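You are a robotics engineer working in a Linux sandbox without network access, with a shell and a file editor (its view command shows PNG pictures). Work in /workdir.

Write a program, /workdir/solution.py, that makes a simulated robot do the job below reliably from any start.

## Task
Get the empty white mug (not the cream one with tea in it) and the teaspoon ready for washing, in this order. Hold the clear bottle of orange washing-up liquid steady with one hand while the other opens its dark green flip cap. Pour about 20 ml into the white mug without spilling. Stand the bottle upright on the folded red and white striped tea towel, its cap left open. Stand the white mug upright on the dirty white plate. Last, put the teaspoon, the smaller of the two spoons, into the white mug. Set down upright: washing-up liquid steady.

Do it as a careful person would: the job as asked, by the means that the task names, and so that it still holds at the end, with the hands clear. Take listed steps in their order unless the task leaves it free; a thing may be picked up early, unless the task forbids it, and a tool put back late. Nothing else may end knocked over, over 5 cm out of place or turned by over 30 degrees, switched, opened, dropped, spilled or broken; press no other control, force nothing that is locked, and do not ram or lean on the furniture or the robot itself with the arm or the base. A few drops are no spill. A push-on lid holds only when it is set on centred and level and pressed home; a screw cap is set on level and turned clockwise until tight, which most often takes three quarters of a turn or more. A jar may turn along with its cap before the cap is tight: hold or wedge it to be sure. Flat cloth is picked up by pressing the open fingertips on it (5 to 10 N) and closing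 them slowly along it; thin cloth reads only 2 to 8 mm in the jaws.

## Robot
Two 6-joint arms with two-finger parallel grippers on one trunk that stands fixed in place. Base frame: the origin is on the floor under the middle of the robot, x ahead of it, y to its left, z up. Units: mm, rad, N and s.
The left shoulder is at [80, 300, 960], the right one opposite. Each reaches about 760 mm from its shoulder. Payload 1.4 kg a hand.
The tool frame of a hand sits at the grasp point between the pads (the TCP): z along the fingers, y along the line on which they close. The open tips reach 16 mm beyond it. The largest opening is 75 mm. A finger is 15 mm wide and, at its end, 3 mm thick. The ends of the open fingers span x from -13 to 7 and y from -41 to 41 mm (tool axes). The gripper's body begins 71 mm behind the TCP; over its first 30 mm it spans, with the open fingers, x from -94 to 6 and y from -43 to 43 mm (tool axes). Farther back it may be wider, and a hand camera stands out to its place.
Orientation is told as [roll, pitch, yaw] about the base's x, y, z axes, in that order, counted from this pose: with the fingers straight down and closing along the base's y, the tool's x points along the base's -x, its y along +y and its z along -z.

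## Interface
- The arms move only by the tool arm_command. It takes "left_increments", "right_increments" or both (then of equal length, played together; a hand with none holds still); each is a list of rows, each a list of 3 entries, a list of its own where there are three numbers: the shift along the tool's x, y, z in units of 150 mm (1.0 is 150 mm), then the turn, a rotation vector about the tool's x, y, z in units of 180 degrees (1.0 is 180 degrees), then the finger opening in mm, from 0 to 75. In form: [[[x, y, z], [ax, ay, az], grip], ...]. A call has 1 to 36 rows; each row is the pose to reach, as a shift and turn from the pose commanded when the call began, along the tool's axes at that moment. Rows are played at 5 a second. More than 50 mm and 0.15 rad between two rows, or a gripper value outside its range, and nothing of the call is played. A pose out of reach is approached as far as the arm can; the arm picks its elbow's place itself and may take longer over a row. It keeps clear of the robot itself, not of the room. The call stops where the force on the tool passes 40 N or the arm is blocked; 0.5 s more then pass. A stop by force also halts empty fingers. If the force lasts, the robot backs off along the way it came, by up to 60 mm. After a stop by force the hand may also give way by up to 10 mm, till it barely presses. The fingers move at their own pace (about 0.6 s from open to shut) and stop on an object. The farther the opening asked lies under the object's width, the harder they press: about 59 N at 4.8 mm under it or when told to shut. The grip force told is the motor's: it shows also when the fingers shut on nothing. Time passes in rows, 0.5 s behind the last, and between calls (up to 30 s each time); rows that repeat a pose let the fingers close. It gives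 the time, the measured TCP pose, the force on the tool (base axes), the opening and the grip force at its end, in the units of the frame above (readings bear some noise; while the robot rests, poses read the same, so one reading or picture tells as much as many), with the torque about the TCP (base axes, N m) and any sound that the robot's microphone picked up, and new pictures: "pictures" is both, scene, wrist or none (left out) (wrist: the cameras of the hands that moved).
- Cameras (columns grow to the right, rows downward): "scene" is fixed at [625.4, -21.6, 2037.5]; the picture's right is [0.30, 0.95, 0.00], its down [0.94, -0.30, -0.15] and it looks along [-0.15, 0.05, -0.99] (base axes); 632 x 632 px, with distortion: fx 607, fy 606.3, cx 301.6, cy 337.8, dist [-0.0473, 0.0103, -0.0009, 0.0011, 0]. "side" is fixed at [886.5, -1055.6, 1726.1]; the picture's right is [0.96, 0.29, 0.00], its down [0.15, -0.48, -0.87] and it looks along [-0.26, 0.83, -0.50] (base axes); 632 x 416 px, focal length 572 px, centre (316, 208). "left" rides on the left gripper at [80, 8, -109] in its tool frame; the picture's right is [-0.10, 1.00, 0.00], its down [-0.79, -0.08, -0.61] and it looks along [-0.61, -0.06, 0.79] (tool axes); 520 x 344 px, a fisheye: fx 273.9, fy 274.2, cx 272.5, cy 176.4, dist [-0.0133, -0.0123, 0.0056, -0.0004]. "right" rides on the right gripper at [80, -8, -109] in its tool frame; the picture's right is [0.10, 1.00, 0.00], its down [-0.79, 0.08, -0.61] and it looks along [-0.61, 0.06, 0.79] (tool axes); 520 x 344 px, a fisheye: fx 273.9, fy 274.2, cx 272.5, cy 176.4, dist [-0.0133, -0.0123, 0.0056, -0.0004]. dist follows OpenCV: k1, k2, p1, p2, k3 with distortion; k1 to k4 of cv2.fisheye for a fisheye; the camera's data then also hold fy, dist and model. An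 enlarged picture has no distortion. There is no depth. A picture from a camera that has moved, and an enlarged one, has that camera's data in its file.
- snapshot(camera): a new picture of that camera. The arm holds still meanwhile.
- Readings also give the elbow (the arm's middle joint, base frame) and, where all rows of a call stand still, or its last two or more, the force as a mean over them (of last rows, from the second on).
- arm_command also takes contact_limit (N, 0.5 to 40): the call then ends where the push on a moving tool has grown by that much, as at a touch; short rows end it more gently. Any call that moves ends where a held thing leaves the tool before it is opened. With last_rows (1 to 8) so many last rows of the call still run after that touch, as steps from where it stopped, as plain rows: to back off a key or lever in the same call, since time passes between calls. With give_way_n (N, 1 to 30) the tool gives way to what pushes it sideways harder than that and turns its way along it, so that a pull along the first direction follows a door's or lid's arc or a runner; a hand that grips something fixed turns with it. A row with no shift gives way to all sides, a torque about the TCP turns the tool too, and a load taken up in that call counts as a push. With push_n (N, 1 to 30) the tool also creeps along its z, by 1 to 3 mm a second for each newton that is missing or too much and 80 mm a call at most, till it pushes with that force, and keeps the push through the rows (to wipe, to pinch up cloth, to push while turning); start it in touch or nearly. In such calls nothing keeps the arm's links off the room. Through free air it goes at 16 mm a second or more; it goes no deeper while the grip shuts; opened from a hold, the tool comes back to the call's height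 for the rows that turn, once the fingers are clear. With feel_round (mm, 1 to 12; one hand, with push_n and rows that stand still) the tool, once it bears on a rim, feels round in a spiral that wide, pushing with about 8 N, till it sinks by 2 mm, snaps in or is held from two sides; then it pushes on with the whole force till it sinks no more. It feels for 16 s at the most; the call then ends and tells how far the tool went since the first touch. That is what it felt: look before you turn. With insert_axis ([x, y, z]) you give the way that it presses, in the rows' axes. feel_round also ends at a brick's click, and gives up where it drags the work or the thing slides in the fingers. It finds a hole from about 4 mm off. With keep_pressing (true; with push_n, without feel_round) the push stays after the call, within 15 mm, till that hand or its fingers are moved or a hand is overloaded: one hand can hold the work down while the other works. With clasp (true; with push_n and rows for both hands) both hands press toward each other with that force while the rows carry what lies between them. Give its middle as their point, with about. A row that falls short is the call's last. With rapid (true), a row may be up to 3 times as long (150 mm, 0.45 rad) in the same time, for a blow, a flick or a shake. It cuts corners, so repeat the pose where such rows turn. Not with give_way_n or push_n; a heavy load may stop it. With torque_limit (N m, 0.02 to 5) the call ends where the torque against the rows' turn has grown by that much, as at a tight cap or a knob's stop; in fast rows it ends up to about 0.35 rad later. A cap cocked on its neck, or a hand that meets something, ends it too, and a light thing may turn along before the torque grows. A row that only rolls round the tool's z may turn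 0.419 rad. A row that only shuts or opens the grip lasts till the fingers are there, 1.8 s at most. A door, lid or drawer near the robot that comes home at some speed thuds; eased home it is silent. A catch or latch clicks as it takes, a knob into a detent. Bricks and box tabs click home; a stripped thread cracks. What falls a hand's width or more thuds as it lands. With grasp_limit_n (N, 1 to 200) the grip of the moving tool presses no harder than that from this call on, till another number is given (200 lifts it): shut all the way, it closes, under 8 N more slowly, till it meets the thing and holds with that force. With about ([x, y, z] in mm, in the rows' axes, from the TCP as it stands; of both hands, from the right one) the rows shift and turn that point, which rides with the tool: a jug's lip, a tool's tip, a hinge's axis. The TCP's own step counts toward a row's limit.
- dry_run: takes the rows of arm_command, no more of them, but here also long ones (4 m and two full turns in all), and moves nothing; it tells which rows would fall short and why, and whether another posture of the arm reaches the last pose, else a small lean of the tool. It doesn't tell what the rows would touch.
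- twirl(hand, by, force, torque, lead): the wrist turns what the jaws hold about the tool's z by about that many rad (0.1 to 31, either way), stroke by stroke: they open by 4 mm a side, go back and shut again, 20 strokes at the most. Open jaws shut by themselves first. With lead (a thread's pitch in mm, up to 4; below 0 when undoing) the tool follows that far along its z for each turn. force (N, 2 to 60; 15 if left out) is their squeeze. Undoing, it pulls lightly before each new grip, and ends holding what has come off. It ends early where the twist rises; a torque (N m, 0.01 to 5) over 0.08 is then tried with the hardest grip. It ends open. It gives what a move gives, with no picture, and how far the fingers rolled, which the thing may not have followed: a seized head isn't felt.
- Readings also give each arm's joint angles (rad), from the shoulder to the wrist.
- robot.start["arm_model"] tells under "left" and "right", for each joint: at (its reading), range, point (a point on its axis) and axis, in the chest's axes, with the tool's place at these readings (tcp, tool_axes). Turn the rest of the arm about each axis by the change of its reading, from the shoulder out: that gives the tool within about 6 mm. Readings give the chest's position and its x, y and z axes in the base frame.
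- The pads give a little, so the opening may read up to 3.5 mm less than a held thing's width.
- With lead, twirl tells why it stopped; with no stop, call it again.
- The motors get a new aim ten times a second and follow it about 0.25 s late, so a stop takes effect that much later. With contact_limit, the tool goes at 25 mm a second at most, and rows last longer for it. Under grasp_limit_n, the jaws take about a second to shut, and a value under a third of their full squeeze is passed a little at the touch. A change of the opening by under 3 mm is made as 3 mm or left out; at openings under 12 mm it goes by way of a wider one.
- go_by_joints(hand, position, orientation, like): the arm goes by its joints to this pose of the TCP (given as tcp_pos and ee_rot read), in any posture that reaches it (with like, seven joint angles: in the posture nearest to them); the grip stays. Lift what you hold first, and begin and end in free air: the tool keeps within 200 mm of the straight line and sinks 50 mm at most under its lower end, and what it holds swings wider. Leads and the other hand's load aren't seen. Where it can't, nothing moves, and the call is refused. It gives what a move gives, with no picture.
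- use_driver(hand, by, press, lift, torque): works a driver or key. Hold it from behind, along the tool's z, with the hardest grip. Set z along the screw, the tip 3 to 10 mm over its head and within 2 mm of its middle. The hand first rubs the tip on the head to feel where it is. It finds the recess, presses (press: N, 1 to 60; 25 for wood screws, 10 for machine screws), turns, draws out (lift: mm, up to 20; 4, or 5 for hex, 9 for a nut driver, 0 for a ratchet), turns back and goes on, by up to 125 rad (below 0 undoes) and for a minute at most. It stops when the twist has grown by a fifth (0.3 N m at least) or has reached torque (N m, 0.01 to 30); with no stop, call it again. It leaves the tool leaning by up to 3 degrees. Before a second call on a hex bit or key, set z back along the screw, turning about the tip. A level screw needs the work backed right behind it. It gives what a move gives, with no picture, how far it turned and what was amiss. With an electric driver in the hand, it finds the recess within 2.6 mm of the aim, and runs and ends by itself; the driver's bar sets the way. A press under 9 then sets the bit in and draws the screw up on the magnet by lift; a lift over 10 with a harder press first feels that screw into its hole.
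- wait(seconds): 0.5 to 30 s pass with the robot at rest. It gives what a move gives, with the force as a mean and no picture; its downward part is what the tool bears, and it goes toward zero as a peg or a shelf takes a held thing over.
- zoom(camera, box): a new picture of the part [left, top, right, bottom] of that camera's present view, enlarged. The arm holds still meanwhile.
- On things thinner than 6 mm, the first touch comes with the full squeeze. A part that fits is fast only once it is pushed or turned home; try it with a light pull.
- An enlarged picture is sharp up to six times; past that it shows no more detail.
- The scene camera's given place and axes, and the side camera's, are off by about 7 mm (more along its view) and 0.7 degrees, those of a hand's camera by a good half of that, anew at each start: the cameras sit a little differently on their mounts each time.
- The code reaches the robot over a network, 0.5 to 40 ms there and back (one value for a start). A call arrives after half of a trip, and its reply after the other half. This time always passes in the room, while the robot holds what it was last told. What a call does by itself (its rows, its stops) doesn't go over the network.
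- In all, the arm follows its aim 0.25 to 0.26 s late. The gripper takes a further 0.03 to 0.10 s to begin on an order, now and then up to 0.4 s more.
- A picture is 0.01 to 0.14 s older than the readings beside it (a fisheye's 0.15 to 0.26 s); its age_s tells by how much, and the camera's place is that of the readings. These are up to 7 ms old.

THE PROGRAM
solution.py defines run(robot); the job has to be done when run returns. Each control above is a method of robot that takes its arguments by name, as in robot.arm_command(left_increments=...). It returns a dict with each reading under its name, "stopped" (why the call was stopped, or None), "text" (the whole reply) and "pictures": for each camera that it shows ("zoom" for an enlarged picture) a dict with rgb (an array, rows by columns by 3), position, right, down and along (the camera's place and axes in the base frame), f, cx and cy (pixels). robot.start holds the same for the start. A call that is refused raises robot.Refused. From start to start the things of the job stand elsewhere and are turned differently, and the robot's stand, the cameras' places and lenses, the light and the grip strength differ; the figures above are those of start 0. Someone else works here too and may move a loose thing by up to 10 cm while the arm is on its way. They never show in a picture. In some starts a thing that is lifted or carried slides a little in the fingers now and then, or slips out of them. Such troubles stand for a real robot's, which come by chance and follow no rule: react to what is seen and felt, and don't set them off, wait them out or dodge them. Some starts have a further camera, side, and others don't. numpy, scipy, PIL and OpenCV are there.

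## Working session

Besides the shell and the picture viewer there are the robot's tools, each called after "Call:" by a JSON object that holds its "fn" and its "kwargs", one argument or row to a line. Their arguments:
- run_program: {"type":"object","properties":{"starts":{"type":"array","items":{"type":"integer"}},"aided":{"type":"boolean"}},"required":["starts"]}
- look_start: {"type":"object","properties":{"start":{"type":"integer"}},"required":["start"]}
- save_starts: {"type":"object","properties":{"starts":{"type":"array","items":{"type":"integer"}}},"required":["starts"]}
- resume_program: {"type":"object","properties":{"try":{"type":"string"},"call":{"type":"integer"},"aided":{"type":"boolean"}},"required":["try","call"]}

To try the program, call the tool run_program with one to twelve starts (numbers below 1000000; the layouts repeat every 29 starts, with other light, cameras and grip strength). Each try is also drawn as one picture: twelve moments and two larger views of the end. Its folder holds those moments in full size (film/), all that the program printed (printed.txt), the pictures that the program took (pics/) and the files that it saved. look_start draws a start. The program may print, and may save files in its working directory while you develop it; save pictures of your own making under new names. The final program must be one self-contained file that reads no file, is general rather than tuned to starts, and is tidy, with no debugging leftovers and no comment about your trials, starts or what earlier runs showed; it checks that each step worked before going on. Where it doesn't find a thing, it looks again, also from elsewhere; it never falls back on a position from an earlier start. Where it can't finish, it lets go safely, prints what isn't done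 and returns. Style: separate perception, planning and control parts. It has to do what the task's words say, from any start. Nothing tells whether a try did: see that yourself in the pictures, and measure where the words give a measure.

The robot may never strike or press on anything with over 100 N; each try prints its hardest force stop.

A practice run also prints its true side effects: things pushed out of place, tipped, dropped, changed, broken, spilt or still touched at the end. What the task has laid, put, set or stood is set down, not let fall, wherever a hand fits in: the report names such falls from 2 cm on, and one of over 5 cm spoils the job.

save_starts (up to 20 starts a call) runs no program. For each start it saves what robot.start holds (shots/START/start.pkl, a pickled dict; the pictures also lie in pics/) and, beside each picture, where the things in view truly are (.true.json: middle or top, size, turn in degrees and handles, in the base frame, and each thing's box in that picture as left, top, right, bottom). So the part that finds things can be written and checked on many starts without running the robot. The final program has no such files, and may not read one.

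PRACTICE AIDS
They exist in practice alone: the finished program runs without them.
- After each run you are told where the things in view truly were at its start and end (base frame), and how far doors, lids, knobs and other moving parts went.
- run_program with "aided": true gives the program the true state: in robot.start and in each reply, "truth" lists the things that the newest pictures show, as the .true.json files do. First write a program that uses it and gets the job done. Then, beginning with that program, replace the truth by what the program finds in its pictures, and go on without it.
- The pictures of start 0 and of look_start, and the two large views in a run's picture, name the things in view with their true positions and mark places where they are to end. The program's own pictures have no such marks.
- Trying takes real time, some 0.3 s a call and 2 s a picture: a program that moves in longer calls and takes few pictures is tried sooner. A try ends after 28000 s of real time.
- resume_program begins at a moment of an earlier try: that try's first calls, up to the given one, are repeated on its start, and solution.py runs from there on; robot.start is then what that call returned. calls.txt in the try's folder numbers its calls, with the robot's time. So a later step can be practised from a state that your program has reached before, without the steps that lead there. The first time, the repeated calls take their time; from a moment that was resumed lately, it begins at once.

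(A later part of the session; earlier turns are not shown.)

```bash
cd /workdir && cat src/20_perception.py | head -520
```

```text
# ======================================================================================
# Perception: finding the things in pictures
# ======================================================================================

CELL, OUTLINE_ERROR = 2.0, 0.35
GRID = np.stack(np.meshgrid(np.arange(-200, 1000, CELL), np.arange(-950, 950, CELL), indexing="ij"), -1)


def camera_pose(picture):
    pose = shift(*picture["position"])
    pose[:3, :3] = np.transpose([picture["right"], picture["down"], picture["along"]])
    return pose


def look_up(image, pixels, border=cv2.BORDER_REPLICATE):
    """Interpolated values of an image at pixels [..., (column, row)]."""
    count = pixels.size // 2
    maps = np.zeros((count // 1024 + 1, 1024, 2), np.float32)
    maps.reshape(-1, 2)[:count] = pixels.reshape(-1, 2)
    values = cv2.remap(image, maps, None, cv2.INTER_LINEAR, borderMode=border)
    return values.reshape(-1, *image.shape[2:])[:count].reshape(pixels.shape[:-1] + image.shape[2:])


def blur(image, sigma):
    return cv2.GaussianBlur(np.asarray(image, np.float32), (0, 0), sigma)


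def gradients(image):
    return [cv2.Sobel(image, cv2.CV_32F, *order) / 8 for order in ((1, 0), (0, 1))]


def disc(radius):
    return cv2.getStructuringElement(cv2.MORPH_ELLIPSE, (2 * int(radius / CELL) + 1,) * 2)


def brightness(colour):
    return colour.mean(-1)


def tealness(colour):
    return colour[..., 1] - colour[..., 0] - abs(colour[..., 1] - colour[..., 2])


def redness(colour):
    return colour[..., 0] - colour[..., 1:].max(-1)


def warmth(colour):
    return colour[..., 0] - colour[..., 2]


def middle_of(outline, pose):
    return transform(pose, outline.mean((0, 1)))


def spread(sideways, upward=0.0, yaw=0.0, tilt=0.0):
    """The covariance of a twist."""
    return np.diag(np.maximum([sideways, sideways, upward, tilt, tilt, yaw], 1e-6) ** 2)


@dataclass
class Sighting:
    """A thing's pose as fitted, and the twist about centre that led there from the pose expected."""
    pose: np.ndarray
    score: float
    centre: np.ndarray = None
    twist: np.ndarray = None
    information: np.ndarray = None
    lid: float = None


class View:
    """A picture, in logarithmic colours, with the camera that took it."""

    def __init__(self, picture, camera=None):
        self.picture = picture
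        self.camera = camera_pose(picture) if camera is None else camera
        self.colour = np.log(picture["rgb"].astype(np.float32) + 12)
        self.size = np.array(self.colour.shape[1::-1])
        self.softened = {}

    def project(self, points):
        x, y, z = np.moveaxis((points - place_of(self.camera)) @ self.camera[:3, :3], -1, 0)
        model, k = self.picture.get("model"), self.picture.get("dist")
        if model == "fisheye":
            off_axis = np.hypot(x, y) + 1e-9
            angle = np.arctan2(off_axis, z)
            gain = angle * np.polyval([*k[::-1], 1], angle ** 2) / off_axis
            x, y = x * gain, y * gain
        else:
            x, y = x / np.maximum(z, 1), y / np.maximum(z, 1)
            if k is not None:
                square = np.minimum(x * x + y * y, 2)
                gain = 1 + k[0] * square + k[1] * square ** 2 + 2 * k[2] * y + 2 * k[3] * x
                x, y = x * gain + k[3] * square, y * gain + k[2] * square
        return np.stack([self.picture["cx"] + self.picture["f"] * x,
                         self.picture["cy"] + self.picture.get("fy", self.picture["f"]) * y], -1)

    def scale(self, point):
        """Pixels per mm at a point."""
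        return self.picture["f"] / length(point - place_of(self.camera))

    def shows(self, points):
        pixels = self.project(points)
        return ((pixels > 1) & (pixels < self.size - 2)).all(-1)

    def colours(self, points):
        return look_up(self.colour, self.project(points))

    def box(self, point, radius):
        """The part of the picture to enlarge for a look at a point's surroundings."""
        half = np.clip(radius * self.scale(point), self.size[0] / 12, self.size[1] / 2 - 1)
        centre = np.clip(self.project(point), half, self.size - half)
        return [int(value) for value in (*(centre - half), *(centre + half))]

    @cached_property
    def edges(self):
        """Each pixel's edge direction as a doubled angle, of length up to one."""
        across, down = gradients(blur(self.colour, 1.0))
        field = np.dstack([(down ** 2 - across ** 2).sum(-1), -2 * (across * down).sum(-1)])
        return field / ((across ** 2 + down ** 2).sum(-1, keepdims=True) + 0.035 ** 2)

    def only(self, pixels):
        """This view with the edges of these pixels alone."""
        view = View(self.picture, self.camera)
        view.edges = self.edges * pixels[..., None]
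        return view

    def agreement(self, outline, poses, tolerance=1.0):
        """How well an outline [n, 2, 3] lies on the picture's edges (up to one) at each of the poses."""
        if tolerance not in self.softened:
            self.softened[tolerance] = blur(self.edges, tolerance)
        start, end = (self.project(transform(poses, outline[:, i])) for i in (0, 1))
        edges = look_up(self.softened[tolerance], (start + end) / 2, cv2.BORDER_CONSTANT)
        dx, dy = np.moveaxis(end - start, -1, 0)
        alike = (edges[..., 0] * (dx * dx - dy * dy) + edges[..., 1] * 2 * dx * dy) / (dx * dx + dy * dy + 1e-6)
        return alike.mean(-1)

    def fit(self, outline, pose, covariance):
        """Shift and turn a thing, whose twist has this covariance, till its outline lies on the edges."""
        random, draws, reach = np.random.default_rng(0), np.zeros((1, 6)), 1.4
        root, centre = np.linalg.cholesky(covariance).T, middle_of(outline, pose)
        tolerance = self.scale(centre) * np.sqrt(covariance.diagonal().max()) / 4
        for count, shrink in [(4000, 0.4)] + [(500, 0.66)] * 10:
            draws = np.vstack([draws, random.choice(draws, count) + random.normal(0, reach, (count, 6))])
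            merits = self.agreement(outline, nudged(pose, centre, draws @ root), max(tolerance, 1.0))
            draws = draws[np.argsort(0.003 * (draws ** 2).sum(-1) - merits)[:25]]
            reach, tolerance = reach * shrink, tolerance * 0.7
        found = nudged(pose, centre, draws[0] @ root)
        return Sighting(found, float(self.agreement(outline, found)), centre, draws[0] @ root,
                        self.information(outline, found))

    def information(self, outline, pose):
        """The inverse covariance of a twist that was fitted with this outline."""
        ends = self.project(transform(pose, outline.reshape(-1, 3))).reshape(-1, 2, 2)
        normals = (ends[:, 1] - ends[:, 0])[:, ::-1] * [1, -1]
        middles, centre, steps = outline.mean(1), middle_of(outline, pose), np.array([1, 1, 1, 0.01, 0.01, 0.01])
        moves = self.project(transform(nudged(pose, centre, np.diag(steps)), middles)) - ends.mean(1)
        rates = (moves * normals).sum(-1) / (length(normals) + 1e-9)
        rates /= steps[:, None] * self.scale(centre) * OUTLINE_ERROR
        return rates @ rates.T / len(outline)


# --- Outlines: short strokes along the edges that a thing shows, in its own frame


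def ring(radius, height, count=48):
    angles = np.linspace(0, 2 * np.pi, count, endpoint=False)
    return np.stack([radius * np.cos(angles), radius * np.sin(angles), np.full(count, float(height))], -1)


def bottle_body():
    oval = np.sign(ring(1, 1)) * abs(ring(1, 1)) ** 0.8
    return np.vstack([oval * section for section in BOTTLE_SECTIONS])


def strokes(corners, count, closed=True, drawn=np.asarray):
    """A chain of corners cut into strokes that are equally long as drawn."""
    corners = np.array([*corners, corners[0]] if closed else corners, float)
    along = np.concatenate([[0], np.cumsum(length(np.diff(drawn(corners), axis=0)))])
    points = np.stack([np.interp(np.linspace(0, along[-1], count + 1), along, axis) for axis in corners.T], -1)
    return np.stack([points[:-1], points[1:]], 1)


def silhouette(view, pose, points, count):
    """The outline of a convex body."""
    def drawn(corners):
        return view.project(transform(pose, corners)).astype(np.float32)
    return strokes(points[cv2.convexHull(drawn(points), returnPoints=False).ravel()], count, drawn=drawn)


def hinged(angle):
    """The lid's motion in the bottle's frame."""
    return shift(0, HINGE_OFFSET, COLLAR_TOP) @ turn("x", -angle) @ shift(0, -HINGE_OFFSET, -COLLAR_TOP)


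def lid_outline(view, bottle, angle):
    lid = np.vstack([ring(LID_RADIUS, COLLAR_TOP), ring(LID_RADIUS, LID_TOP - 1.2)])
    return silhouette(view, bottle, transform(hinged(angle), lid), 24)


def cap_outline(view, bottle):
    """The collar as seen from above."""
    collar = np.vstack([ring(FLANGE_RADIUS, COLLAR_FOOT), ring(COLLAR_RADIUS, COLLAR_TOP)])
    return np.vstack([silhouette(view, bottle, collar, 24), strokes(ring(COLLAR_RADIUS, COLLAR_TOP), 24)])


def bottle_outline(view, bottle, lid_angle):
    tab = [(x * TAB_HALF_WIDTH, y, LID_TOP) for x, y in ((-1, -9), (-1, -TAB_REACH), (1, -TAB_REACH), (1, -9))]
    parts = [silhouette(view, bottle, bottle_body(), 40), cap_outline(view, bottle),
             lid_outline(view, bottle, lid_angle), strokes(transform(hinged(lid_angle), tab), 32)]
    return np.vstack(parts + [strokes(ring(SPOUT_RADIUS, COLLAR_TOP), 16)] * int(lid_angle > rad(90)))


def near_side(view, bottle, radius, height):
    """The half of a ring round the bottle's axis that faces the camera."""
    eye = transform(inverse(bottle), place_of(view.camera))
    return transform(turn("z", np.arctan2(eye[1], eye[0]) - rad(82.5)), ring(radius, height)[:23])


def collar_side_outline(view, bottle):
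    foot, top = near_side(view, bottle, COLLAR_RADIUS, 197.8), near_side(view, bottle, 14.5, 213.9)
    return np.vstack([strokes(np.vstack([foot, top[::-1]]), 72), strokes(ring(15.7, 192.7), 30)])


def cap_side_outline(view, bottle, lid_angle):
    top = near_side(view, bottle, 11.9, 221.6)
    shut_lid = strokes([top[0] - 4 * UP, *top, top[-1] - 4 * UP], 36, closed=False)
    return np.vstack([collar_side_outline(view, bottle)] + [shut_lid] * int(lid_angle < rad(20)))


def flank_outline(view, bottle):
    """The two edges of the bottle's body as seen from the side."""
    eye, section = transform(inverse(bottle), place_of(view.camera)), bottle_body()[:48]
    bearings = wrap(np.arctan2(*(section - eye).T[1::-1]) - np.arctan2(-eye[1], -eye[0]))
    return np.vstack([strokes([section[edge] + 6 * UP, section[edge] + 156 * UP], 60, closed=False)
                      for edge in (bearings.argmin(), bearings.argmax())])


def finger_outline(opening):
    corners = np.array([(7.8, 23.3, -53), (7, 7.3, -12.5), (6.5, 3.1, 14.6), (6.5, 0, 14.6), (-3.6, 0, 14.6),
                        (-16.5, 0, 0), (-36.4, 0, -33)])
    edge = strokes(corners + [0, opening / 2, 0], 60, closed=False)
    return np.vstack([edge, edge * [1, -1, 1]])


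def plate_outline():
    return strokes(ring(PLATE_RADIUS - 0.5, PLATE_RIM - 1), 96)


def rim_outline():
    return np.vstack([strokes(ring(radius, MUG_HEIGHT - 1.5), 48) for radius in (MUG_RADIUS, MUG_BORE)])


def towel_corners():
    return transform(turn("z", np.pi / 4), ring(TOWEL_SIDE / np.sqrt(2), TOWEL_HEIGHT - 4, 4))


def spoon_corners():
    side = np.array([(-70, 1.5, 2), (-67, 4.1, 2), (-45, 3.9, 4), (-20, 3.3, 8), (8, 1.9, 12), (18, 2.3, 12),
                     (23, 3.6, 11), (28, 9.0, 10), (36, 13.5, 10), (45, 14.5, 10), (55, 12.8, 10), (64, 8.5, 10),
                     (70, 2.5, 10)])
    return np.vstack([side, side[::-1] * [1, -1, 1]])


# --- The search of the whole worktop


def cells(points):
    """Where points lie in the grid, as (column, row)."""
    return ((points[..., :2] - GRID[0, 0]) / CELL)[..., ::-1]


def grid_points(height):
    return np.dstack([GRID, np.full(GRID.shape[:2], WORKTOP + height)])


def stencil(corners, yaw=0.0):
    """A shape drawn to the grid's scale, weighted by its perimeter."""
    pixels = transform(turn("z", yaw), corners)[:, 1::-1] / CELL
    half = int(length(pixels).max()) + 2
    fine = cv2.fillPoly(np.zeros((8 * half + 4,) * 2, np.float32), [np.int32((pixels + half + 0.5) * 4)], 1.0)
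    shape = cv2.resize(fine, (2 * half + 1,) * 2, interpolation=cv2.INTER_AREA)
    return shape / cv2.arcLength(np.float32(pixels), True)


def match_map(feature, stencils):
    """For each cell, the share of the best stencil's border along which the feature falls outward."""
    across, down = gradients(blur(feature, 0.7))
    size = np.hypot(across, down) + 0.05
    outflow = -gradients(across / size)[0] - gradients(down / size)[1]
    scores = np.array([cv2.filter2D(outflow, -1, shape) for shape in stencils])
    return scores.max(0), scores.argmax(0)


def peaks(scores, count):
    """The best cells within the arms' range, at least 30 mm apart."""
    in_range = np.hypot(GRID[..., 0] - 60, abs(GRID[..., 1]) - 300) < 900
    rows, columns = np.nonzero((scores == cv2.dilate(scores, disc(30))) & in_range)
    best = np.argsort(-scores[rows, columns])[:count]
    return list(zip(rows[best], columns[best]))


def find_plate(view):
    scores, _ = match_map(brightness(view.colours(grid_points(PLATE_RIM))), [stencil(ring(PLATE_RADIUS, 0))])
    cell = peaks(scores, 1)[0]
    return Sighting(view.fit(plate_outline(), standing(*GRID[cell]), spread(3)).pose, scores[cell])


def find_towel(view):
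    red = np.uint8(redness(view.colours(grid_points(TOWEL_HEIGHT - 3))) > 0.45)
    cloth = cv2.morphologyEx(red, cv2.MORPH_CLOSE, disc(14)).astype(np.float32)
    yaws = np.arange(0, np.pi / 2, rad(5))
    stencils = [stencil(towel_corners(), yaw) for yaw in yaws]
    scores, best = match_map(cloth, stencils)
    cover = np.max([cv2.filter2D(cloth, -1, shape / shape.sum()) for shape in stencils], 0)
    cell = peaks(scores / 4 + cover, 1)[0]
    return Sighting(standing(*GRID[cell], yaws[best[cell]]), cover[cell])


def spot_bottle(view, _):
    """Where the dark green cap is."""
    teal = tealness(view.colours(grid_points(COLLAR_TOP)))
    scores = cv2.filter2D(teal.clip(0, 0.3), -1, disc(14) / disc(14).sum())
    return [standing(*GRID[cell]) for cell in peaks(scores, 1)]


def spot_mug(view, poses):
    """The rim of a mug's size that is most nearly as white as the plate's and has no dark tea inside."""
    plate_rim = transform(poses["plate"], ring(PLATE_RADIUS - 9, PLATE_RIM - 3))
    if not view.shows(plate_rim).all():
        return []
    white = np.median(view.colours(plate_rim), 0)
    band = np.vstack([ring(MUG_RADIUS + 1, 0)[[*range(48), 0]], ring(MUG_BORE - 2, 0)[[0, *range(47, -1, -1)]]])
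    scores, _ = match_map(brightness(view.colours(grid_points(MUG_HEIGHT))), [stencil(band)])
    ranked = []
    for cell in peaks(scores, 8):
        mug = view.fit(strokes(ring(MUG_RADIUS, MUG_HEIGHT), 48), standing(*GRID[cell]), spread(3))
        rim, inside = (np.median(view.colours(transform(mug.pose, ring(radius, MUG_HEIGHT))), 0) - white
                       for radius in (MUG_RADIUS - 2, 16))
        dullness = max(-0.1 - brightness(rim), 0) + max(-1.1 - brightness(inside), 0)
        ranked.append((mug.score - 3 * abs(warmth(rim)) - 2 * dullness, mug.pose))
    return [pose for merit, pose in sorted(ranked, key=lambda entry: -entry[0])[:1] if merit > 0.1]


def find_worktop(view):
    """Each cell's distance beyond the front edge: the line where the warm floor gives way to the cool stone."""
    seen = view.shows(grid_points(0))
    slope = np.stack(gradients(blur(warmth(view.colours(grid_points(0))), 2))[::-1], -1)[seen]
    fall, places = -slope / (length(slope)[:, None] + 0.01), GRID[seen]
    strong = length(fall) > 0.3
    lines = []
    for normal in ring(1, 0, 720)[np.r_[-160:160], :2]:
        votes = np.bincount((places[strong] @ normal / 4).clip(0).astype(int), fall[strong] @ normal, 160)[40:160]
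        lines.append((votes.max(), *normal, 4 * (np.argmax(votes) + 40.5)))
    _, x, y, distance = max(lines)
    return GRID @ [x, y] - distance


def along_sight(view, points, height=WORKTOP):
    """Where the lines of sight to points cross a height."""
    eye = place_of(view.camera)
    return (eye + (points - eye) * (eye[2] - height) / np.maximum(eye[2] - points[:, 2:], 1))[:, :2]


def covered(view, points):
    """The cells that a convex body hides or covers in the picture."""
    corners = cv2.convexHull(np.int32(cells(along_sight(view, points))))
    return cv2.fillConvexPoly(np.zeros(GRID.shape[:2], np.uint8), corners, 1)


def beside(view, poses, margin=12):
    """The cells in view where none of these things is seen."""
    taken = np.max([covered(view, hull_of(name, pose)) for name, pose in poses.items()], 0)
    return view.shows(grid_points(0)) & (cv2.dilate(taken, disc(margin)) == 0)


def find_clutter(view, searched):
    """The searched cells that other things take up. Marks too small to be things are left out."""
    across, down = gradients(blur(view.colours(grid_points(0)), 0.8))
    steepness = np.sqrt((across ** 2 + down ** 2).sum(-1))
    grain = cv2.medianBlur(np.uint8(steepness.clip(0, 0.04) * 5000), 45) / 5000
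    edges = np.uint8((steepness > np.maximum(3.6 * grain, 0.06)) & searched)
    labels, _ = ndimage.label(cv2.morphologyEx(edges, cv2.MORPH_CLOSE, disc(4)))
    spans = [max(side.stop - side.start for side in box) * CELL for box in ndimage.find_objects(labels)]
    return ndimage.binary_fill_holes(np.array([0, *spans])[labels] > 72)


def spot_spoon(view, poses):
    """The likeliest places of the teaspoon. Longer cutlery runs on beyond the shape's ends."""
    others = {name: pose for name, pose in poses.items() if name != "spoon"}
    on_worktop = find_worktop(view) > 10
    colour = view.colours(grid_points(8))
    contrast = colour - cv2.medianBlur(np.uint8(colour * 45), 35) / np.float32(45)
    feature = np.minimum(abs(brightness(contrast)) + 2 * abs(warmth(contrast)), 0.45)
    yaws = np.arange(0, 2 * np.pi, rad(4))
    scores, best = match_map(feature, [stencil(spoon_corners(), yaw) for yaw in yaws])
    feature *= beside(view, others) & on_worktop
    beyond = np.array([(x, y, 0) for x in range(76, 100, 2) for y in range(-14, 15, 2)])
    ranked = []
    for cell in peaks(scores * (beside(view, others, 0) & on_worktop), 20):
        spoon = standing(*GRID[cell], yaws[best[cell]])
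        ends = look_up(feature, cells(transform(spoon @ turn("z", np.array([0, np.pi])), beyond)))
        profiles = ends.reshape(2, 12, 15).mean(1)
        running_on = (profiles[:, 3:-3].max(1) - profiles.min(1)).max()
        strayed = length(place_of(spoon - poses.get("spoon", spoon))) > 140
        ranked.append((scores[cell] - running_on - 0.15 * strayed, spoon))
    return [pose for _, pose in sorted(ranked, key=lambda entry: -entry[0])[:6]]


# --- Close looks


def measure_bottle(view, guess, play=np.pi):
    """The bottle's pose, turned by play at most from the guess, and its lid's angle. An open lid has to look green;
    a shut one may be white with glare."""
    green = np.uint8(blur(tealness(view.colour), 2) > 0.08)
    by_green = view.only(ndimage.distance_transform_edt(1 - green) < 6 * view.scale(transform(guess, COLLAR_TOP * UP)))
    guess = by_green.fit(cap_outline(view, guess), guess, spread(16)).pose
    guess = view.fit(cap_outline(view, guess), guess, spread(1.5)).pose
    turned, sightings = guess @ turn("z", np.arange(-play, play, rad(4))), []
    for lid in rad([0, 15, 30, 45, 60, 80, 100, 120, 132, 143]):
        best = max(turned, key=lambda pose: view.agreement(bottle_outline(view, pose, lid), pose, 2.0))
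        for pose in best @ turn("z", np.array([0, np.pi] if play > 2 else [0])):
            seen = view.fit(bottle_outline(view, pose, lid), pose, spread(1, yaw=0.05))
            lid_face = view.project(transform(seen.pose @ hinged(lid), ring(8, LID_TOP - 4)))
            off_colour = lid > rad(70) and look_up(green, lid_face).mean() < 0.3
            sightings.append(replace(seen, lid=lid, score=seen.score - 0.12 * off_colour))
    return max(sightings, key=lambda sighting: sighting.score)


def measure_mug(view, guess):
    mug = view.fit(rim_outline(), guess, spread(5))
    turned = mug.pose @ turn("z", np.arange(0, 2 * np.pi, rad(3)))
    sides = np.vstack([strokes([(44, y, 82), (56, y, 84), (68, y, 78)], 8, closed=False) for y in (-6.5, 6.5)])
    top, left, right = (brightness(view.colours(transform(turned, sides[:8, 0] * [1, y, 1]))) for y in (0, -2, 2))
    standing_out = np.minimum(top - left, 0.4).mean(-1) + np.minimum(top - right, 0.4).mean(-1)
    return Sighting(turned[np.argmax(view.agreement(sides, turned, 2.0) + standing_out)], mug.score)


def measure_spoon(view, guess):
    """The teaspoon's pose. Along other cutlery its outline fits without the bowl, or worse than a larger one."""
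    outline = strokes(spoon_corners(), 130)
    spoon = view.fit(outline, guess, spread(5, yaw=0.06))
    bowl = view.agreement(outline[outline[:, 0, 0] > 23], spoon.pose)
    enlarged = outline * LARGER_SPOON_LENGTH / SPOON_LENGTH
    larger = max(view.fit(enlarged, spoon.pose @ shift(x), spread(4, yaw=0.03)).score for x in (-24, 24))
    return replace(spoon, score=min(spoon.score, 1.3 * bowl) * (spoon.score > larger))


def mouth_of(view, mug):
    """The colours at points all over the mug's mouth."""
    points = np.vstack([ring(radius, MUG_HEIGHT, 3 * radius) for radius in range(2, 34, 2)])
    return look_up(blur(view.colour, 2), view.project(place_of(mug) + points))


def mug_floor(view, mug):
    """Points of the mug's floor that the camera sees through its mouth."""
    points = transform(mug, np.vstack([ring(radius, MUG_FLOOR + 4) for radius in (8, 16, 22, 28, 33)]))
    in_mouth = along_sight(view, points, place_of(mug)[2] + MUG_HEIGHT)
    return points[length(in_mouth - place_of(mug)[:2]) < MUG_BORE - 4]


def outline_of(part, view, pose, lid_angle=0.0):
    """What a thing, or the bottle's cap, is known by where it is expected."""
    outline = {"bottle": lambda: np.vstack([flank_outline(view, pose), collar_side_outline(view, pose)[::2]]),
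               "cap": lambda: cap_side_outline(view, pose, lid_angle),
               "towel": lambda: strokes(towel_corners(), 96), "spoon": lambda: strokes(spoon_corners(), 130),
               "mug": rim_outline, "plate": plate_outline}[part]()
    return outline[view.shows(transform(pose, outline[:, 0]))]


def shadow_of(view, balls):
    """The cells that these balls (x, y, z, radius) hide from the camera."""
    eye, shadow = place_of(view.camera), np.zeros(GRID.shape[:2], np.uint8)
    for ball, centre in zip(balls, cells(along_sight(view, balls[:, :3]))):
        gain = (eye[2] - WORKTOP) / (eye[2] - ball[2])
        cv2.circle(shadow, np.int32(centre), int((ball[3] + 20) * gain / CELL), 1, -1)
    return shadow


def unhidden(view, points, balls):
    return look_up(shadow_of(view, balls), cells(along_sight(view, points))) == 0


def hull_of(name, pose):
    """Points whose convex hull holds a thing."""
    points = {"bottle": np.vstack([bottle_body(), ring(32, LID_TOP)]),
              "mug": np.vstack([ring(MUG_RADIUS, 0), ring(MUG_RADIUS, MUG_HEIGHT), [(80, 0, 20), (80, 0, 85)]]),
              "plate": ring(PLATE_RADIUS, PLATE_RIM), "towel": towel_corners() * 1.03, "spoon": spoon_corners()}[name]
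    return transform(pose, points)


# --- What the robot knows of the room


@dataclass
class Scene:
    """The job's things, and for each cell its distance to other things and to the bare worktop's border.
    liquid_in_mug is None while that is not known."""
    poses: dict = field(default_factory=dict)
    lid_angle: float = 0.0
    liquid_in_mug: bool = None
    spoon_in_mug: bool = False
    clutter: np.ndarray = field(default_factory=lambda: np.full(GRID.shape[:2], 1000, np.float32))
    bare: np.ndarray = field(default_factory=lambda: np.zeros(GRID.shape[:2], np.float32))

    def distance(self, name, other):
        return length(place_of(self.poses[name] - self.poses[other])[:2])

    def supported(self, pose):
        """The pose, upright, at the height of what lies under it."""
        heights = [height for name, height in SUPPORT_HEIGHT.items()
                   if length(place_of(pose - self.poses[name])[:2]) < 75]
        return standing(*place_of(pose)[:2], yaw_of(pose), WORKTOP + max(heights, default=0))


class Calibration:
    """A Kalman filter for the scene camera's offset and for the zeros of both arms' joints."""
```

```bash
cd /workdir && sed -n 520,720p src/20_perception.py
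```

```text
    OFFSET, ZEROS = np.array([20.0, 20.0]), np.array([0.015, 0.02, 0.02, 0.045, 0.045, 0.045])
    THING = spread(3.0, 1.0, 0.03, 0.005)
    DRIFT, GATE = 0.2, 45.0

    def __init__(self, models):
        self.models = models
        self.covariance = np.diag(np.concatenate([self.OFFSET, self.ZEROS, self.ZEROS]) ** 2)
        for model in models:
            model.offset, model.zero = np.zeros(3), np.zeros(6)

    def slots(self, model):
        return 2 + 6 * self.models.index(model) + np.arange(6)

    def loosen(self, model, share=1.0):
        """The zeros change a little with the arm's posture."""
        self.covariance[self.slots(model), self.slots(model)] += (share * self.DRIFT * self.ZEROS) ** 2

    def effects(self, model, joints, point):
        """How each unknown shifts and turns a point that rides with the hand."""
        effects = np.eye(6, 14) * [[1], [1], [0], [0], [0], [0]]
        effects[:, self.slots(model)] = model.jacobian(joints, transform(inverse(model.pose(joints)), point)).T
        return effects

    def doubt(self, model, joints, point):
        """The covariance of the twist by which a thing at that point may seem to be off."""
        effects = self.effects(model, joints, point)
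        return effects @ self.covariance @ effects.T + self.THING

    def learn(self, model, joints, sighting, held=False):
        """Take in a sighting of a standing thing by the hand's camera, or of a held one by the scene camera.
        Gives the twist by which the thing itself is taken to be off, or None for a sighting that cannot be."""
        effects = self.effects(model, joints, sighting.centre) * (1 if held else -1)
        expected = effects @ self.covariance @ effects.T + self.THING
        weights = np.linalg.solve(np.eye(6) + sighting.information @ expected, sighting.information)
        if sighting.twist @ weights @ sighting.twist > self.GATE:
            return None
        gain = self.covariance @ effects.T @ weights
        change = gain @ sighting.twist
        self.covariance -= gain @ effects @ self.covariance
        for each in self.models:
            each.offset = each.offset + [*change[:2], 0]
            each.zero = each.zero + change[self.slots(each)]
        return self.THING @ weights @ sighting.twist


class Eyes:
    """Takes the pictures and keeps the scene and the calibration up to date."""

    LEAST_SCORE = {"plate": 0.4, "towel": 0.6, "bottle": 0.38, "mug": 0.44, "spoon": 0.37}
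    # How a thing is spotted in an overview and measured in an enlarged picture, and the height to centre that on.
    CLOSE_LOOKS = {"bottle": (spot_bottle, measure_bottle, 150), "mug": (spot_mug, measure_mug, 70),
                   "spoon": (spot_spoon, measure_spoon, 0)}

    def __init__(self, link, arms):
        self.link, self.arms = link, arms
        self.scene, self.scores = Scene(), {}
        self.overview = View(link.readings["pictures"]["scene"])
        self.calibration = Calibration([arm.model for arm in arms])
        self.lenses = {arm: link.readings["pictures"][arm.side] for arm in arms}
        self.mounts = {arm: self.find_mount(arm, self.lenses[arm]) for arm in arms}

    @staticmethod
    def find_mount(arm, picture):
        """The hand camera's true pose in the tool's frame, from where it sees the fingers."""
        told = inverse(arm.nominal.pose(arm.joints)) @ camera_pose(picture)
        fingers = View(picture, told).fit(finger_outline(arm.gap), np.eye(4), spread(4, 4, 0.007, 0.007))
        return inverse(fingers.pose) @ told if fingers.score > 0.4 else told

    def picture(self, camera):
        return self.link.call("snapshot", camera=camera)["pictures"][camera]

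    def close_up(self, point, radius=100):
        return View(self.link.call("zoom", camera="scene", box=self.overview.box(point, radius))["pictures"]["zoom"])

    def hand_view(self, arm, point=None, radius=42):
        """What a hand's camera sees once the arm is at rest; enlarged round a point if one is given."""
        self.link.call("wait", seconds=0.5)
        camera = arm.pose @ self.mounts[arm]
        if point is None:
            return View(self.picture(arm.side), camera)
        box = View(self.lenses[arm], camera).box(point, radius)
        return View(self.link.call("zoom", camera=arm.side, box=box)["pictures"]["zoom"], camera)

    def renew_overview(self):
        self.overview = View(self.picture("scene"))

    def forget_calibration(self):
        self.calibration = Calibration(self.calibration.models)

    def note(self, name, sighting):
        """Take a sighting into the scene if it is good enough, and tell whether it is."""
        if sighting.score < self.LEAST_SCORE[name]:
            return False
        self.scene.poses[name], self.scores[name] = sighting.pose, sighting.score
        if sighting.lid is not None:
            self.scene.lid_angle = sighting.lid
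        return True

    def measure(self, name, guess, arm=None):
        _, measure, height = self.CLOSE_LOOKS[name]
        point = transform(guess, height * UP)
        return measure(self.close_up(point) if arm is None else self.hand_view(arm, point, 100), guess)

    def find(self, name, arm=None):
        """Look for a thing where it was last and then all over, from above or with a hand's camera."""
        scene, view = self.scene, self.overview if arm is None else self.hand_view(arm)
        if name not in self.CLOSE_LOOKS:
            return self.note(name, {"plate": find_plate, "towel": find_towel}[name](view))

        def guesses():
            if name in scene.poses and arm is None:
                yield scene.poses[name]
            yield from map(scene.supported, self.CLOSE_LOOKS[name][0](view, scene.poses))
        sightings, certain = [], max(self.LEAST_SCORE[name] + 0.1, 0.85 * self.scores.get(name, 0))
        for guess in guesses():
            sightings.append(self.measure(name, guess, arm))
            if sightings[-1].score > certain:
                break
        return bool(sightings) and self.note(name, max(sightings, key=lambda sighting: sighting.score))

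    def map_worktop(self, robot_balls):
        """Note what else is on the worktop, and where it is bare."""
        view, worktop = self.overview, find_worktop(self.overview)
        open_to_view = shadow_of(view, robot_balls) == 0
        clutter = find_clutter(view, (worktop > 10) & open_to_view & beside(view, self.scene.poses))
        bare = (worktop > 0) & open_to_view & view.shows(grid_points(0)) & ~clutter
        self.scene.clutter, self.scene.bare = (np.float32(ndimage.distance_transform_edt(region) * CELL)
                                               for region in (~clutter, bare))

    def look_at_lid(self):
        """Note how far the held bottle's lid is open."""
        bottle = self.scene.poses["bottle"]
        seen = measure_bottle(self.close_up(transform(bottle, 150 * UP)), bottle, rad(16))
        if seen.score < 0.3:
            raise Trouble("the lid is not to be seen")
        self.scene.poses["bottle"], self.scene.lid_angle = seen.pose, seen.lid

    def look_for_liquid(self, robot_balls):
        """Note whether there is liquid in the mug, if enough of its floor shows. Glare may whiten most of it."""
        if self.scene.liquid_in_mug:
            return
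        mug = self.scene.poses["mug"]
        view = self.close_up(transform(mug, 70 * UP))
        floor, rim = mug_floor(view, mug), transform(mug, ring(MUG_RADIUS - 1.6, MUG_HEIGHT))
        floor, rim = (points[unhidden(view, points, robot_balls)] for points in (floor, rim))
        if len(floor) > 10 and len(rim) > 10 and view.agreement(rim_outline(), mug, 2.0) > 0.15:
            floor, rim = (look_up(blur(warmth(view.colour), 2), view.project(points)) for points in (floor, rim))
            self.scene.liquid_in_mug = bool(np.percentile(floor, 95) - np.median(rim) > 0.2)

    def mug_mouth(self):
        mug = self.scene.poses["mug"]
        return mouth_of(self.close_up(transform(mug, 70 * UP)), mug)

    def look_for_spoon_in_mug(self, mouth_before):
        """Note whether something has come into the mug's mouth."""
        change = self.mug_mouth() - mouth_before
        self.scene.spoon_in_mug = np.mean(abs(change - np.median(change, 0)).max(-1) > 0.3) > 0.015

    def confirm(self, name, robot_balls):
        """Make sure that what the robot does not hide of a thing is still where it was in the overview."""
        view, pose = View(self.picture("scene")), self.scene.poses[name]
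        outline = outline_of(name, view, pose)
        outline = outline[unhidden(view, transform(pose, outline[:, 0]), robot_balls)]
        if len(outline) > 24 and view.agreement(outline, pose, 1.5) < 0.5 * self.overview.agreement(outline, pose, 1.5):
            raise Trouble(f"the {name} has been moved")

    def watch_pouring(self, arm):
        """Look from above at the mug and at the tilted bottle's cap beside it."""
        bottle = arm.pose @ inverse(arm.grasp)
        spout, mouth = transform(bottle, COLLAR_TOP * UP), transform(self.scene.poses["mug"], MUG_HEIGHT * UP)
        view = self.close_up((spout + mouth) / 2)
        mug = view.fit(rim_outline(), self.scene.poses["mug"], spread(4))
        if mug.score < 0.25:
            raise Trouble("the mug is not where it was")
        self.scene.poses["mug"] = mug.pose
        cap = view.fit(np.vstack([cap_outline(view, bottle), lid_outline(view, bottle, self.scene.lid_angle)]), bottle,
                       spread(7, 5, 0.04, 0.04))
        if cap.score < 0.25:
            raise Trouble("the bottle's cap is not where it should be")
        arm.grasp = inverse(shift(*cap.twist[:2]) @ bottle) @ arm.pose

    def sight(self, arm, part):
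        """Look at a standing thing with a hand's camera, and bring hand and thing into agreement."""
        name = "bottle" if part == "cap" else part
        pose = self.scene.poses[name]
        view = self.hand_view(arm, transform(pose, 207 * UP) if part == "cap" else None)
        outline = outline_of(part, view, pose, self.scene.lid_angle)
        self.calibration.loosen(arm.model)
        seen = view.fit(outline, pose, self.calibration.doubt(arm.model, arm.joints, middle_of(outline, pose)))
        error = self.calibration.learn(arm.model, arm.joints, seen) if seen.score > 0.3 else None
        if error is None:
            raise Trouble(f"the {arm.side} hand does not see the {part} where it was")
        self.scene.poses[name] = nudged(pose, seen.centre, error * [1, 1, 1, 0, 0, 1])
```

```bash
cd /workdir && cat src/50_job.py
```

```text
# ======================================================================================
# The job
# ======================================================================================

ROUNDS = 12
WEIGHT = {"bottle": 2.9, "mug": 2.6, "spoon": 0.0}
HELD_WIDTH = {"bottle": (26, 52), "mug": (1.0, 12), "spoon": (1.0, 13)}
# How far a thing creeps on ahead of the hand as the soft wrist gives way over it.
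CREEP = {"bottle": 1.0, "mug": 10.0, "spoon": 0.0}
SQUEEZE = {"bottle": 200, "mug": 200, "spoon": 14}
LID_WIDTH = (24, 30.2)
LID_AJAR, LID_OPEN, LID_OPEN_TO_POUR = rad(40), rad(70), rad(105)
DOSE, FLOW = 20.0, 8.5
READY_TILT, POURING_TILT = rad(72), rad(108)
LOOKOUTS = np.array([[swivel, 0.1, 1.2, 1.3, np.pi / 2, 0.0] for swivel in (0.4, -0.2)])


class Job:
    def __init__(self, robot):
        self.link = Link(robot)
        self.arms = self.link.arms
        self.eyes = Eyes(self.link, self.arms)
        self.scene = self.eyes.scene
        self.planner = Planner(self.scene, self.arms)
        self.pours, self.mouth_before_spoon = 0, None

    def run(self):
        for arm in self.arms:
            with suppress(Trouble):
                arm.glide(shift(-30, 0, 125) @ arm.pose, BRISK)
                arm.follow(np.linspace(arm.joints, PARKED, 30), BRISK)
        for _ in range(ROUNDS):
            try:
                self.clear_hands()
                self.survey()
                if self.undone():
                    self.calibrate()
                for _ in range(8):
                    if not self.undone():
                        return
                    self.undone()[0][1]()
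            except Trouble as trouble:
                print(f"Looking again, as {trouble}.")
                self.planner.unrest += 0.15
        self.give_up()

    def give_up(self):
        try:
            self.clear_hands()
        except Trouble as trouble:
            print(f"The hands could not be cleared, as {trouble}.")
        print("Not done:", "; ".join(step for step, _ in self.undone()))

    def undone(self):
        scene = self.scene
        poured = self.pours > 1 or self.pours == 1 and scene.liquid_in_mug is not False
        steps = [("open the cap", scene.lid_angle > (LID_OPEN if poured else LID_OPEN_TO_POUR), self.open_cap),
                 ("pour into the mug", poured, self.pour),
                 ("stand the bottle on the towel", self.stands("bottle", "towel", 62),
                  lambda: self.stand("bottle", "towel")),
                 ("stand the mug on the plate", self.stands("mug", "plate", 22), lambda: self.stand("mug", "plate")),
                 ("put the teaspoon into the mug", scene.spoon_in_mug, self.put_spoon_in)]
        return [(step, action) for step, done, action in steps if not done]

    def stands(self, name, support, tolerance):
        return ({name, support} <= set(self.scene.poses) and self.holder(name) is None
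                and self.scene.distance(name, support) < tolerance)

    def holder(self, name):
        return next((arm for arm in self.arms if arm.held == name), None)

    # --- The steps

    def open_cap(self):
        planner = self.planner
        holder, (station, yaw) = self.hold("bottle", planner.opening, then=planner.pour)
        if not np.allclose(station, self.scene.poses["bottle"]):
            self.set_down(holder, station)
        for _ in range(2):
            self.flip_lid(planner.other(holder), yaw)
            self.eyes.look_at_lid()
            if self.scene.lid_angle > LID_OPEN_TO_POUR:
                return
        raise Trouble("the cap has not opened")

    def flip_lid(self, arm, yaw):
        """Pinch the lid and lift it off its seat, and then sweep it over with one finger."""
        def move(name):
            return lid_moves(self.scene.poses["bottle"], yaw)[LID_MOVES.index(name)]
        arm.fingers(LID_OPENING)
        self.look_at(arm, "bottle", move("poised"))
        self.go(arm, move("poised"))
        self.eyes.sight(arm, "cap")
        arm.settle(move("poised"))
        if self.scene.lid_angle < LID_AJAR:
            arm.glide(move("pinch"), GENTLE)
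            self.eyes.sight(arm, "cap")
            self.pinch_lid(arm, move("pinch"))
            bottle = self.scene.poses["bottle"]
            arc = hinged(np.linspace(0, LID_LIFT - self.scene.lid_angle / 2, 12))
            with suppress(Stopped):
                arm.trace(bottle @ arc @ inverse(bottle) @ arm.pose, GENTLE, free=False)
            arm.fingers(LID_OPENING)
        arm.glide(move("behind"), GENTLE)
        arm.glide(move("swept"), GENTLE, free=False)
        arm.glide(move("withdrawn"))
        self.scene.lid_angle = LID_OPEN
        self.go(arm, PARKED)

    @staticmethod
    def pinch_lid(arm, hand):
        """Shut the fingers on the lid. Too low they meet the wider collar, and too high nothing."""
        for _ in range(5):
            arm.settle(hand, 1.2)
            arm.fingers(0)
            if LID_WIDTH[0] < arm.gap < LID_WIDTH[1]:
                return
            hand = shift(z=2 if arm.gap > LID_WIDTH[0] else -3) @ hand
            arm.fingers(LID_OPENING)
        raise Trouble("the fingers missed the lid")

    def pour(self):
        arm, spot = self.hold("bottle", self.planner.pour, then=self.planner.standing_on("bottle", "towel"))
        beside = inverse(self.scene.poses["mug"]) @ spot

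        def hands(tilts):
            return pouring(self.scene.poses["mug"] @ beside, np.asarray(tilts)) @ arm.grasp
        self.carry(arm, pouring(spot, np.zeros(1))[0])
        self.eyes.confirm("mug", self.robot_balls())
        try:
            arm.trace(hands(np.linspace(0, rad(58), 20)))
            self.eyes.watch_pouring(arm)
            arm.settle(hands([READY_TILT])[0], 4)
            ramp = np.linspace(READY_TILT, POURING_TILT, 4)
            tilts = [*ramp[1:], *[POURING_TILT] * (round(5 * DOSE / FLOW) - 3), *ramp[-2:0:-1]]
            self.pours, self.scene.liquid_in_mug = self.pours + 1, None
            with suppress(Stopped):
                arm.beat(hands([*tilts, *np.linspace(READY_TILT, 0, 16)]))
        finally:
            tilt = np.arccos(min((arm.pose @ inverse(arm.grasp))[2, 2], 1.0))
            arm.trace(hands(np.linspace(min(tilt, READY_TILT), 0, 25)))
        self.eyes.look_for_liquid(self.robot_balls())

    def stand(self, name, support):
        arm, spot = self.hold(name, self.planner.standing_on(name, support))
        self.set_down(arm, spot, support)
        self.let_go(arm)
        self.survey()

    def put_spoon_in(self):
        mouth = self.eyes.mug_mouth()
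        arm, way = self.hold("spoon", self.planner.insert)
        over, inside = spoon_in_mug(self.scene.poses["mug"], *way)
        self.carry(arm, over)
        arm.settle(over @ arm.grasp)
        self.eyes.confirm("mug", self.robot_balls())
        arm.glide(inside @ arm.grasp, GENTLE, free=False)
        self.mouth_before_spoon = mouth
        arm.release(OPENING["spoon"])
        arm.glide(poised("spoon in mug", inside @ arm.grasp))
        self.go(arm, PARKED)
        self.survey()

    # --- Handling things

    def hold(self, name, task, then=None):
        """Get a hold that serves a task, by way of new grasps where need be. Gives the arm and the task's plan."""
        for _ in range(4):
            arm, grasp, spot = self.planner.next_hold(name, task, then)
            if not arm.held:
                self.grip(arm, name, grasp)
            if spot is not None:
                self.set_down(arm, spot)
                self.let_go(arm)
                self.survey()
            elif choice := task(arm, grasp):
                return arm, choice.plan
        raise Trouble(f"the {name} has been taken too often")

    def grip(self, arm, name, grasp):
        def hand():
            return self.scene.poses[name] @ grasp
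        arm.fingers(self.planner.finger_opening(arm, name, grasp))
        self.look_at(arm, name, hand())
        self.go(arm, poised(name, hand()))
        part = "cap" if by_collar(grasp) else name
        self.eyes.sight(arm, part)
        arm.settle(poised(name, hand()))
        if name == "spoon":
            arm.touch_down(hand(), 6, 6)
            arm.fingers(14)
            arm.bear_down(10)
        else:
            arm.glide(hand(), GENTLE)
            if name == "bottle":
                self.eyes.sight(arm, part)
            arm.settle(hand())
        arm.fingers(0, SQUEEZE[name])
        if not HELD_WIDTH[name][0] < arm.gap < HELD_WIDTH[name][1]:
            raise Trouble(f"the fingers missed the {name}")
        arm.take(name, grasp)

    def lift(self, arm):
        if not arm.lifted:
            arm.lifted = True
            arm.weight_centre = transform(inverse(arm.grasp), 55 * UP)
            raised = shift(z=LIFT) @ self.scene.poses[arm.held] @ arm.grasp
            arm.glide(raised, GENTLE, weight=WEIGHT[arm.held])
            arm.settle(raised, 5)

    def carry(self, arm, goal):
        self.lift(arm)
        start = arm.pose @ inverse(arm.grasp)
        if arm.held == "spoon" and min(start[2, 2], goal[2, 2]) < 0.9:
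            self.go(arm, goal @ arm.grasp)
        else:
            arm.follow(self.planner.carrying_way(arm, start, goal), BRISK if arm.laden else STEADY)
        self.scene.poses[arm.held] = goal

    def set_down(self, arm, spot, support=None):
        ahead = (spot @ arm.grasp)[:2, 2]
        spot = shift(*-CREEP[arm.held] * ahead) @ spot
        self.carry(arm, shift(z=LIFT) @ spot)
        if support:
            self.eyes.confirm(support, self.robot_balls())
        arm.settle(shift(z=LIFT) @ spot @ arm.grasp, 5)
        arm.touch_down(spot @ arm.grasp, 14)
        arm.bear_down(1)
        arm.lifted = False
        self.scene.poses[arm.held] = self.scene.supported(arm.pose @ inverse(arm.grasp))

    def let_go(self, arm):
        arm.release(OPENING[arm.held])
        self.withdraw(arm)

    def withdraw(self, arm):
        arm.glide(self.planner.retreat(arm), GENTLE)
        self.go(arm, PARKED)

    def clear_hands(self):
        """Put down what is held and park both arms, an empty one first."""
        for arm in sorted(self.arms, key=lambda arm: arm.held is not None):
            if arm.held:
                if arm.lifted and not arm.slipped:
                    self.set_down(arm, self.planner.rest(arm))
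                elif arm.lifted and arm.gap > 20:
                    arm.touch_down(shift(z=-50) @ arm.pose, 50)
                    arm.bear_down(1)
                self.let_go(arm)
            elif length(arm.joints - PARKED) > 0.2:
                arm.fingers(arm.opening or 40 + 35 * (arm.gap > 15))
                self.withdraw(arm)

    # --- Moving and looking

    def go(self, arm, goal):
        """Move through free air to joint angles or to a hand pose."""
        arm.follow(self.planner.free_way(arm, goal if goal.ndim == 1 else arm.model.solve(goal)[0]), BRISK)

    def robot_balls(self):
        return np.vstack([arm_balls(arm.model, arm.joints, arm.gap, (arm.held, arm.grasp) if arm.held else None)
                          for arm in self.arms])

    def survey(self):
        """Find the things, with both arms parked, and see what is in the mug."""
        self.eyes.renew_overview()
        for name in ("plate", "towel", "bottle", "mug"):
            self.search(name)
        if self.mouth_before_spoon is not None:
            self.eyes.look_for_spoon_in_mug(self.mouth_before_spoon)
            self.mouth_before_spoon = None
        if self.scene.spoon_in_mug:
            self.scene.poses["spoon"] = spoon_in_mug(self.scene.poses["mug"], *np.zeros(4))[1]
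        else:
            self.eyes.look_for_liquid(self.robot_balls())
            self.search("spoon")
        self.eyes.map_worktop(self.robot_balls())

    def search(self, name):
        """Look for a thing from above, and else from the hands' lookouts, high over the worktop."""
        if self.eyes.find(name):
            return
        for arm, lookout in product(self.arms, LOOKOUTS):
            arm.follow(np.linspace(arm.joints, lookout, 30), BRISK)
            found = self.eyes.find(name, arm)
            arm.follow(np.linspace(arm.joints, PARKED, 30), BRISK)
            if found:
                self.eyes.find(name)
                return
        raise Trouble(f"the {name} is not to be seen")

    def look_at(self, arm, name, then):
        viewpoint = self.planner.viewpoint(arm, name, then)
        if not viewpoint:
            raise Trouble(f"the {arm.side} hand finds no place to look at the {name} from")
        self.go(arm, viewpoint.plan)
        self.eyes.sight(arm, name)

    def calibrate(self):
        """Bring each arm into agreement with the scene camera, by a look at the plate or the mug."""
        self.eyes.forget_calibration()
        poses = self.scene.poses
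        for arm in self.arms:
            nearest = min(("plate", "mug"), key=lambda name: length(place_of(poses[name]) - arm.model.origin))
            if self.planner.viewpoint(arm, nearest, arm.pose):
                self.look_at(arm, nearest, arm.pose)
                self.go(arm, PARKED)


def run(robot):
    Job(robot).run()
```

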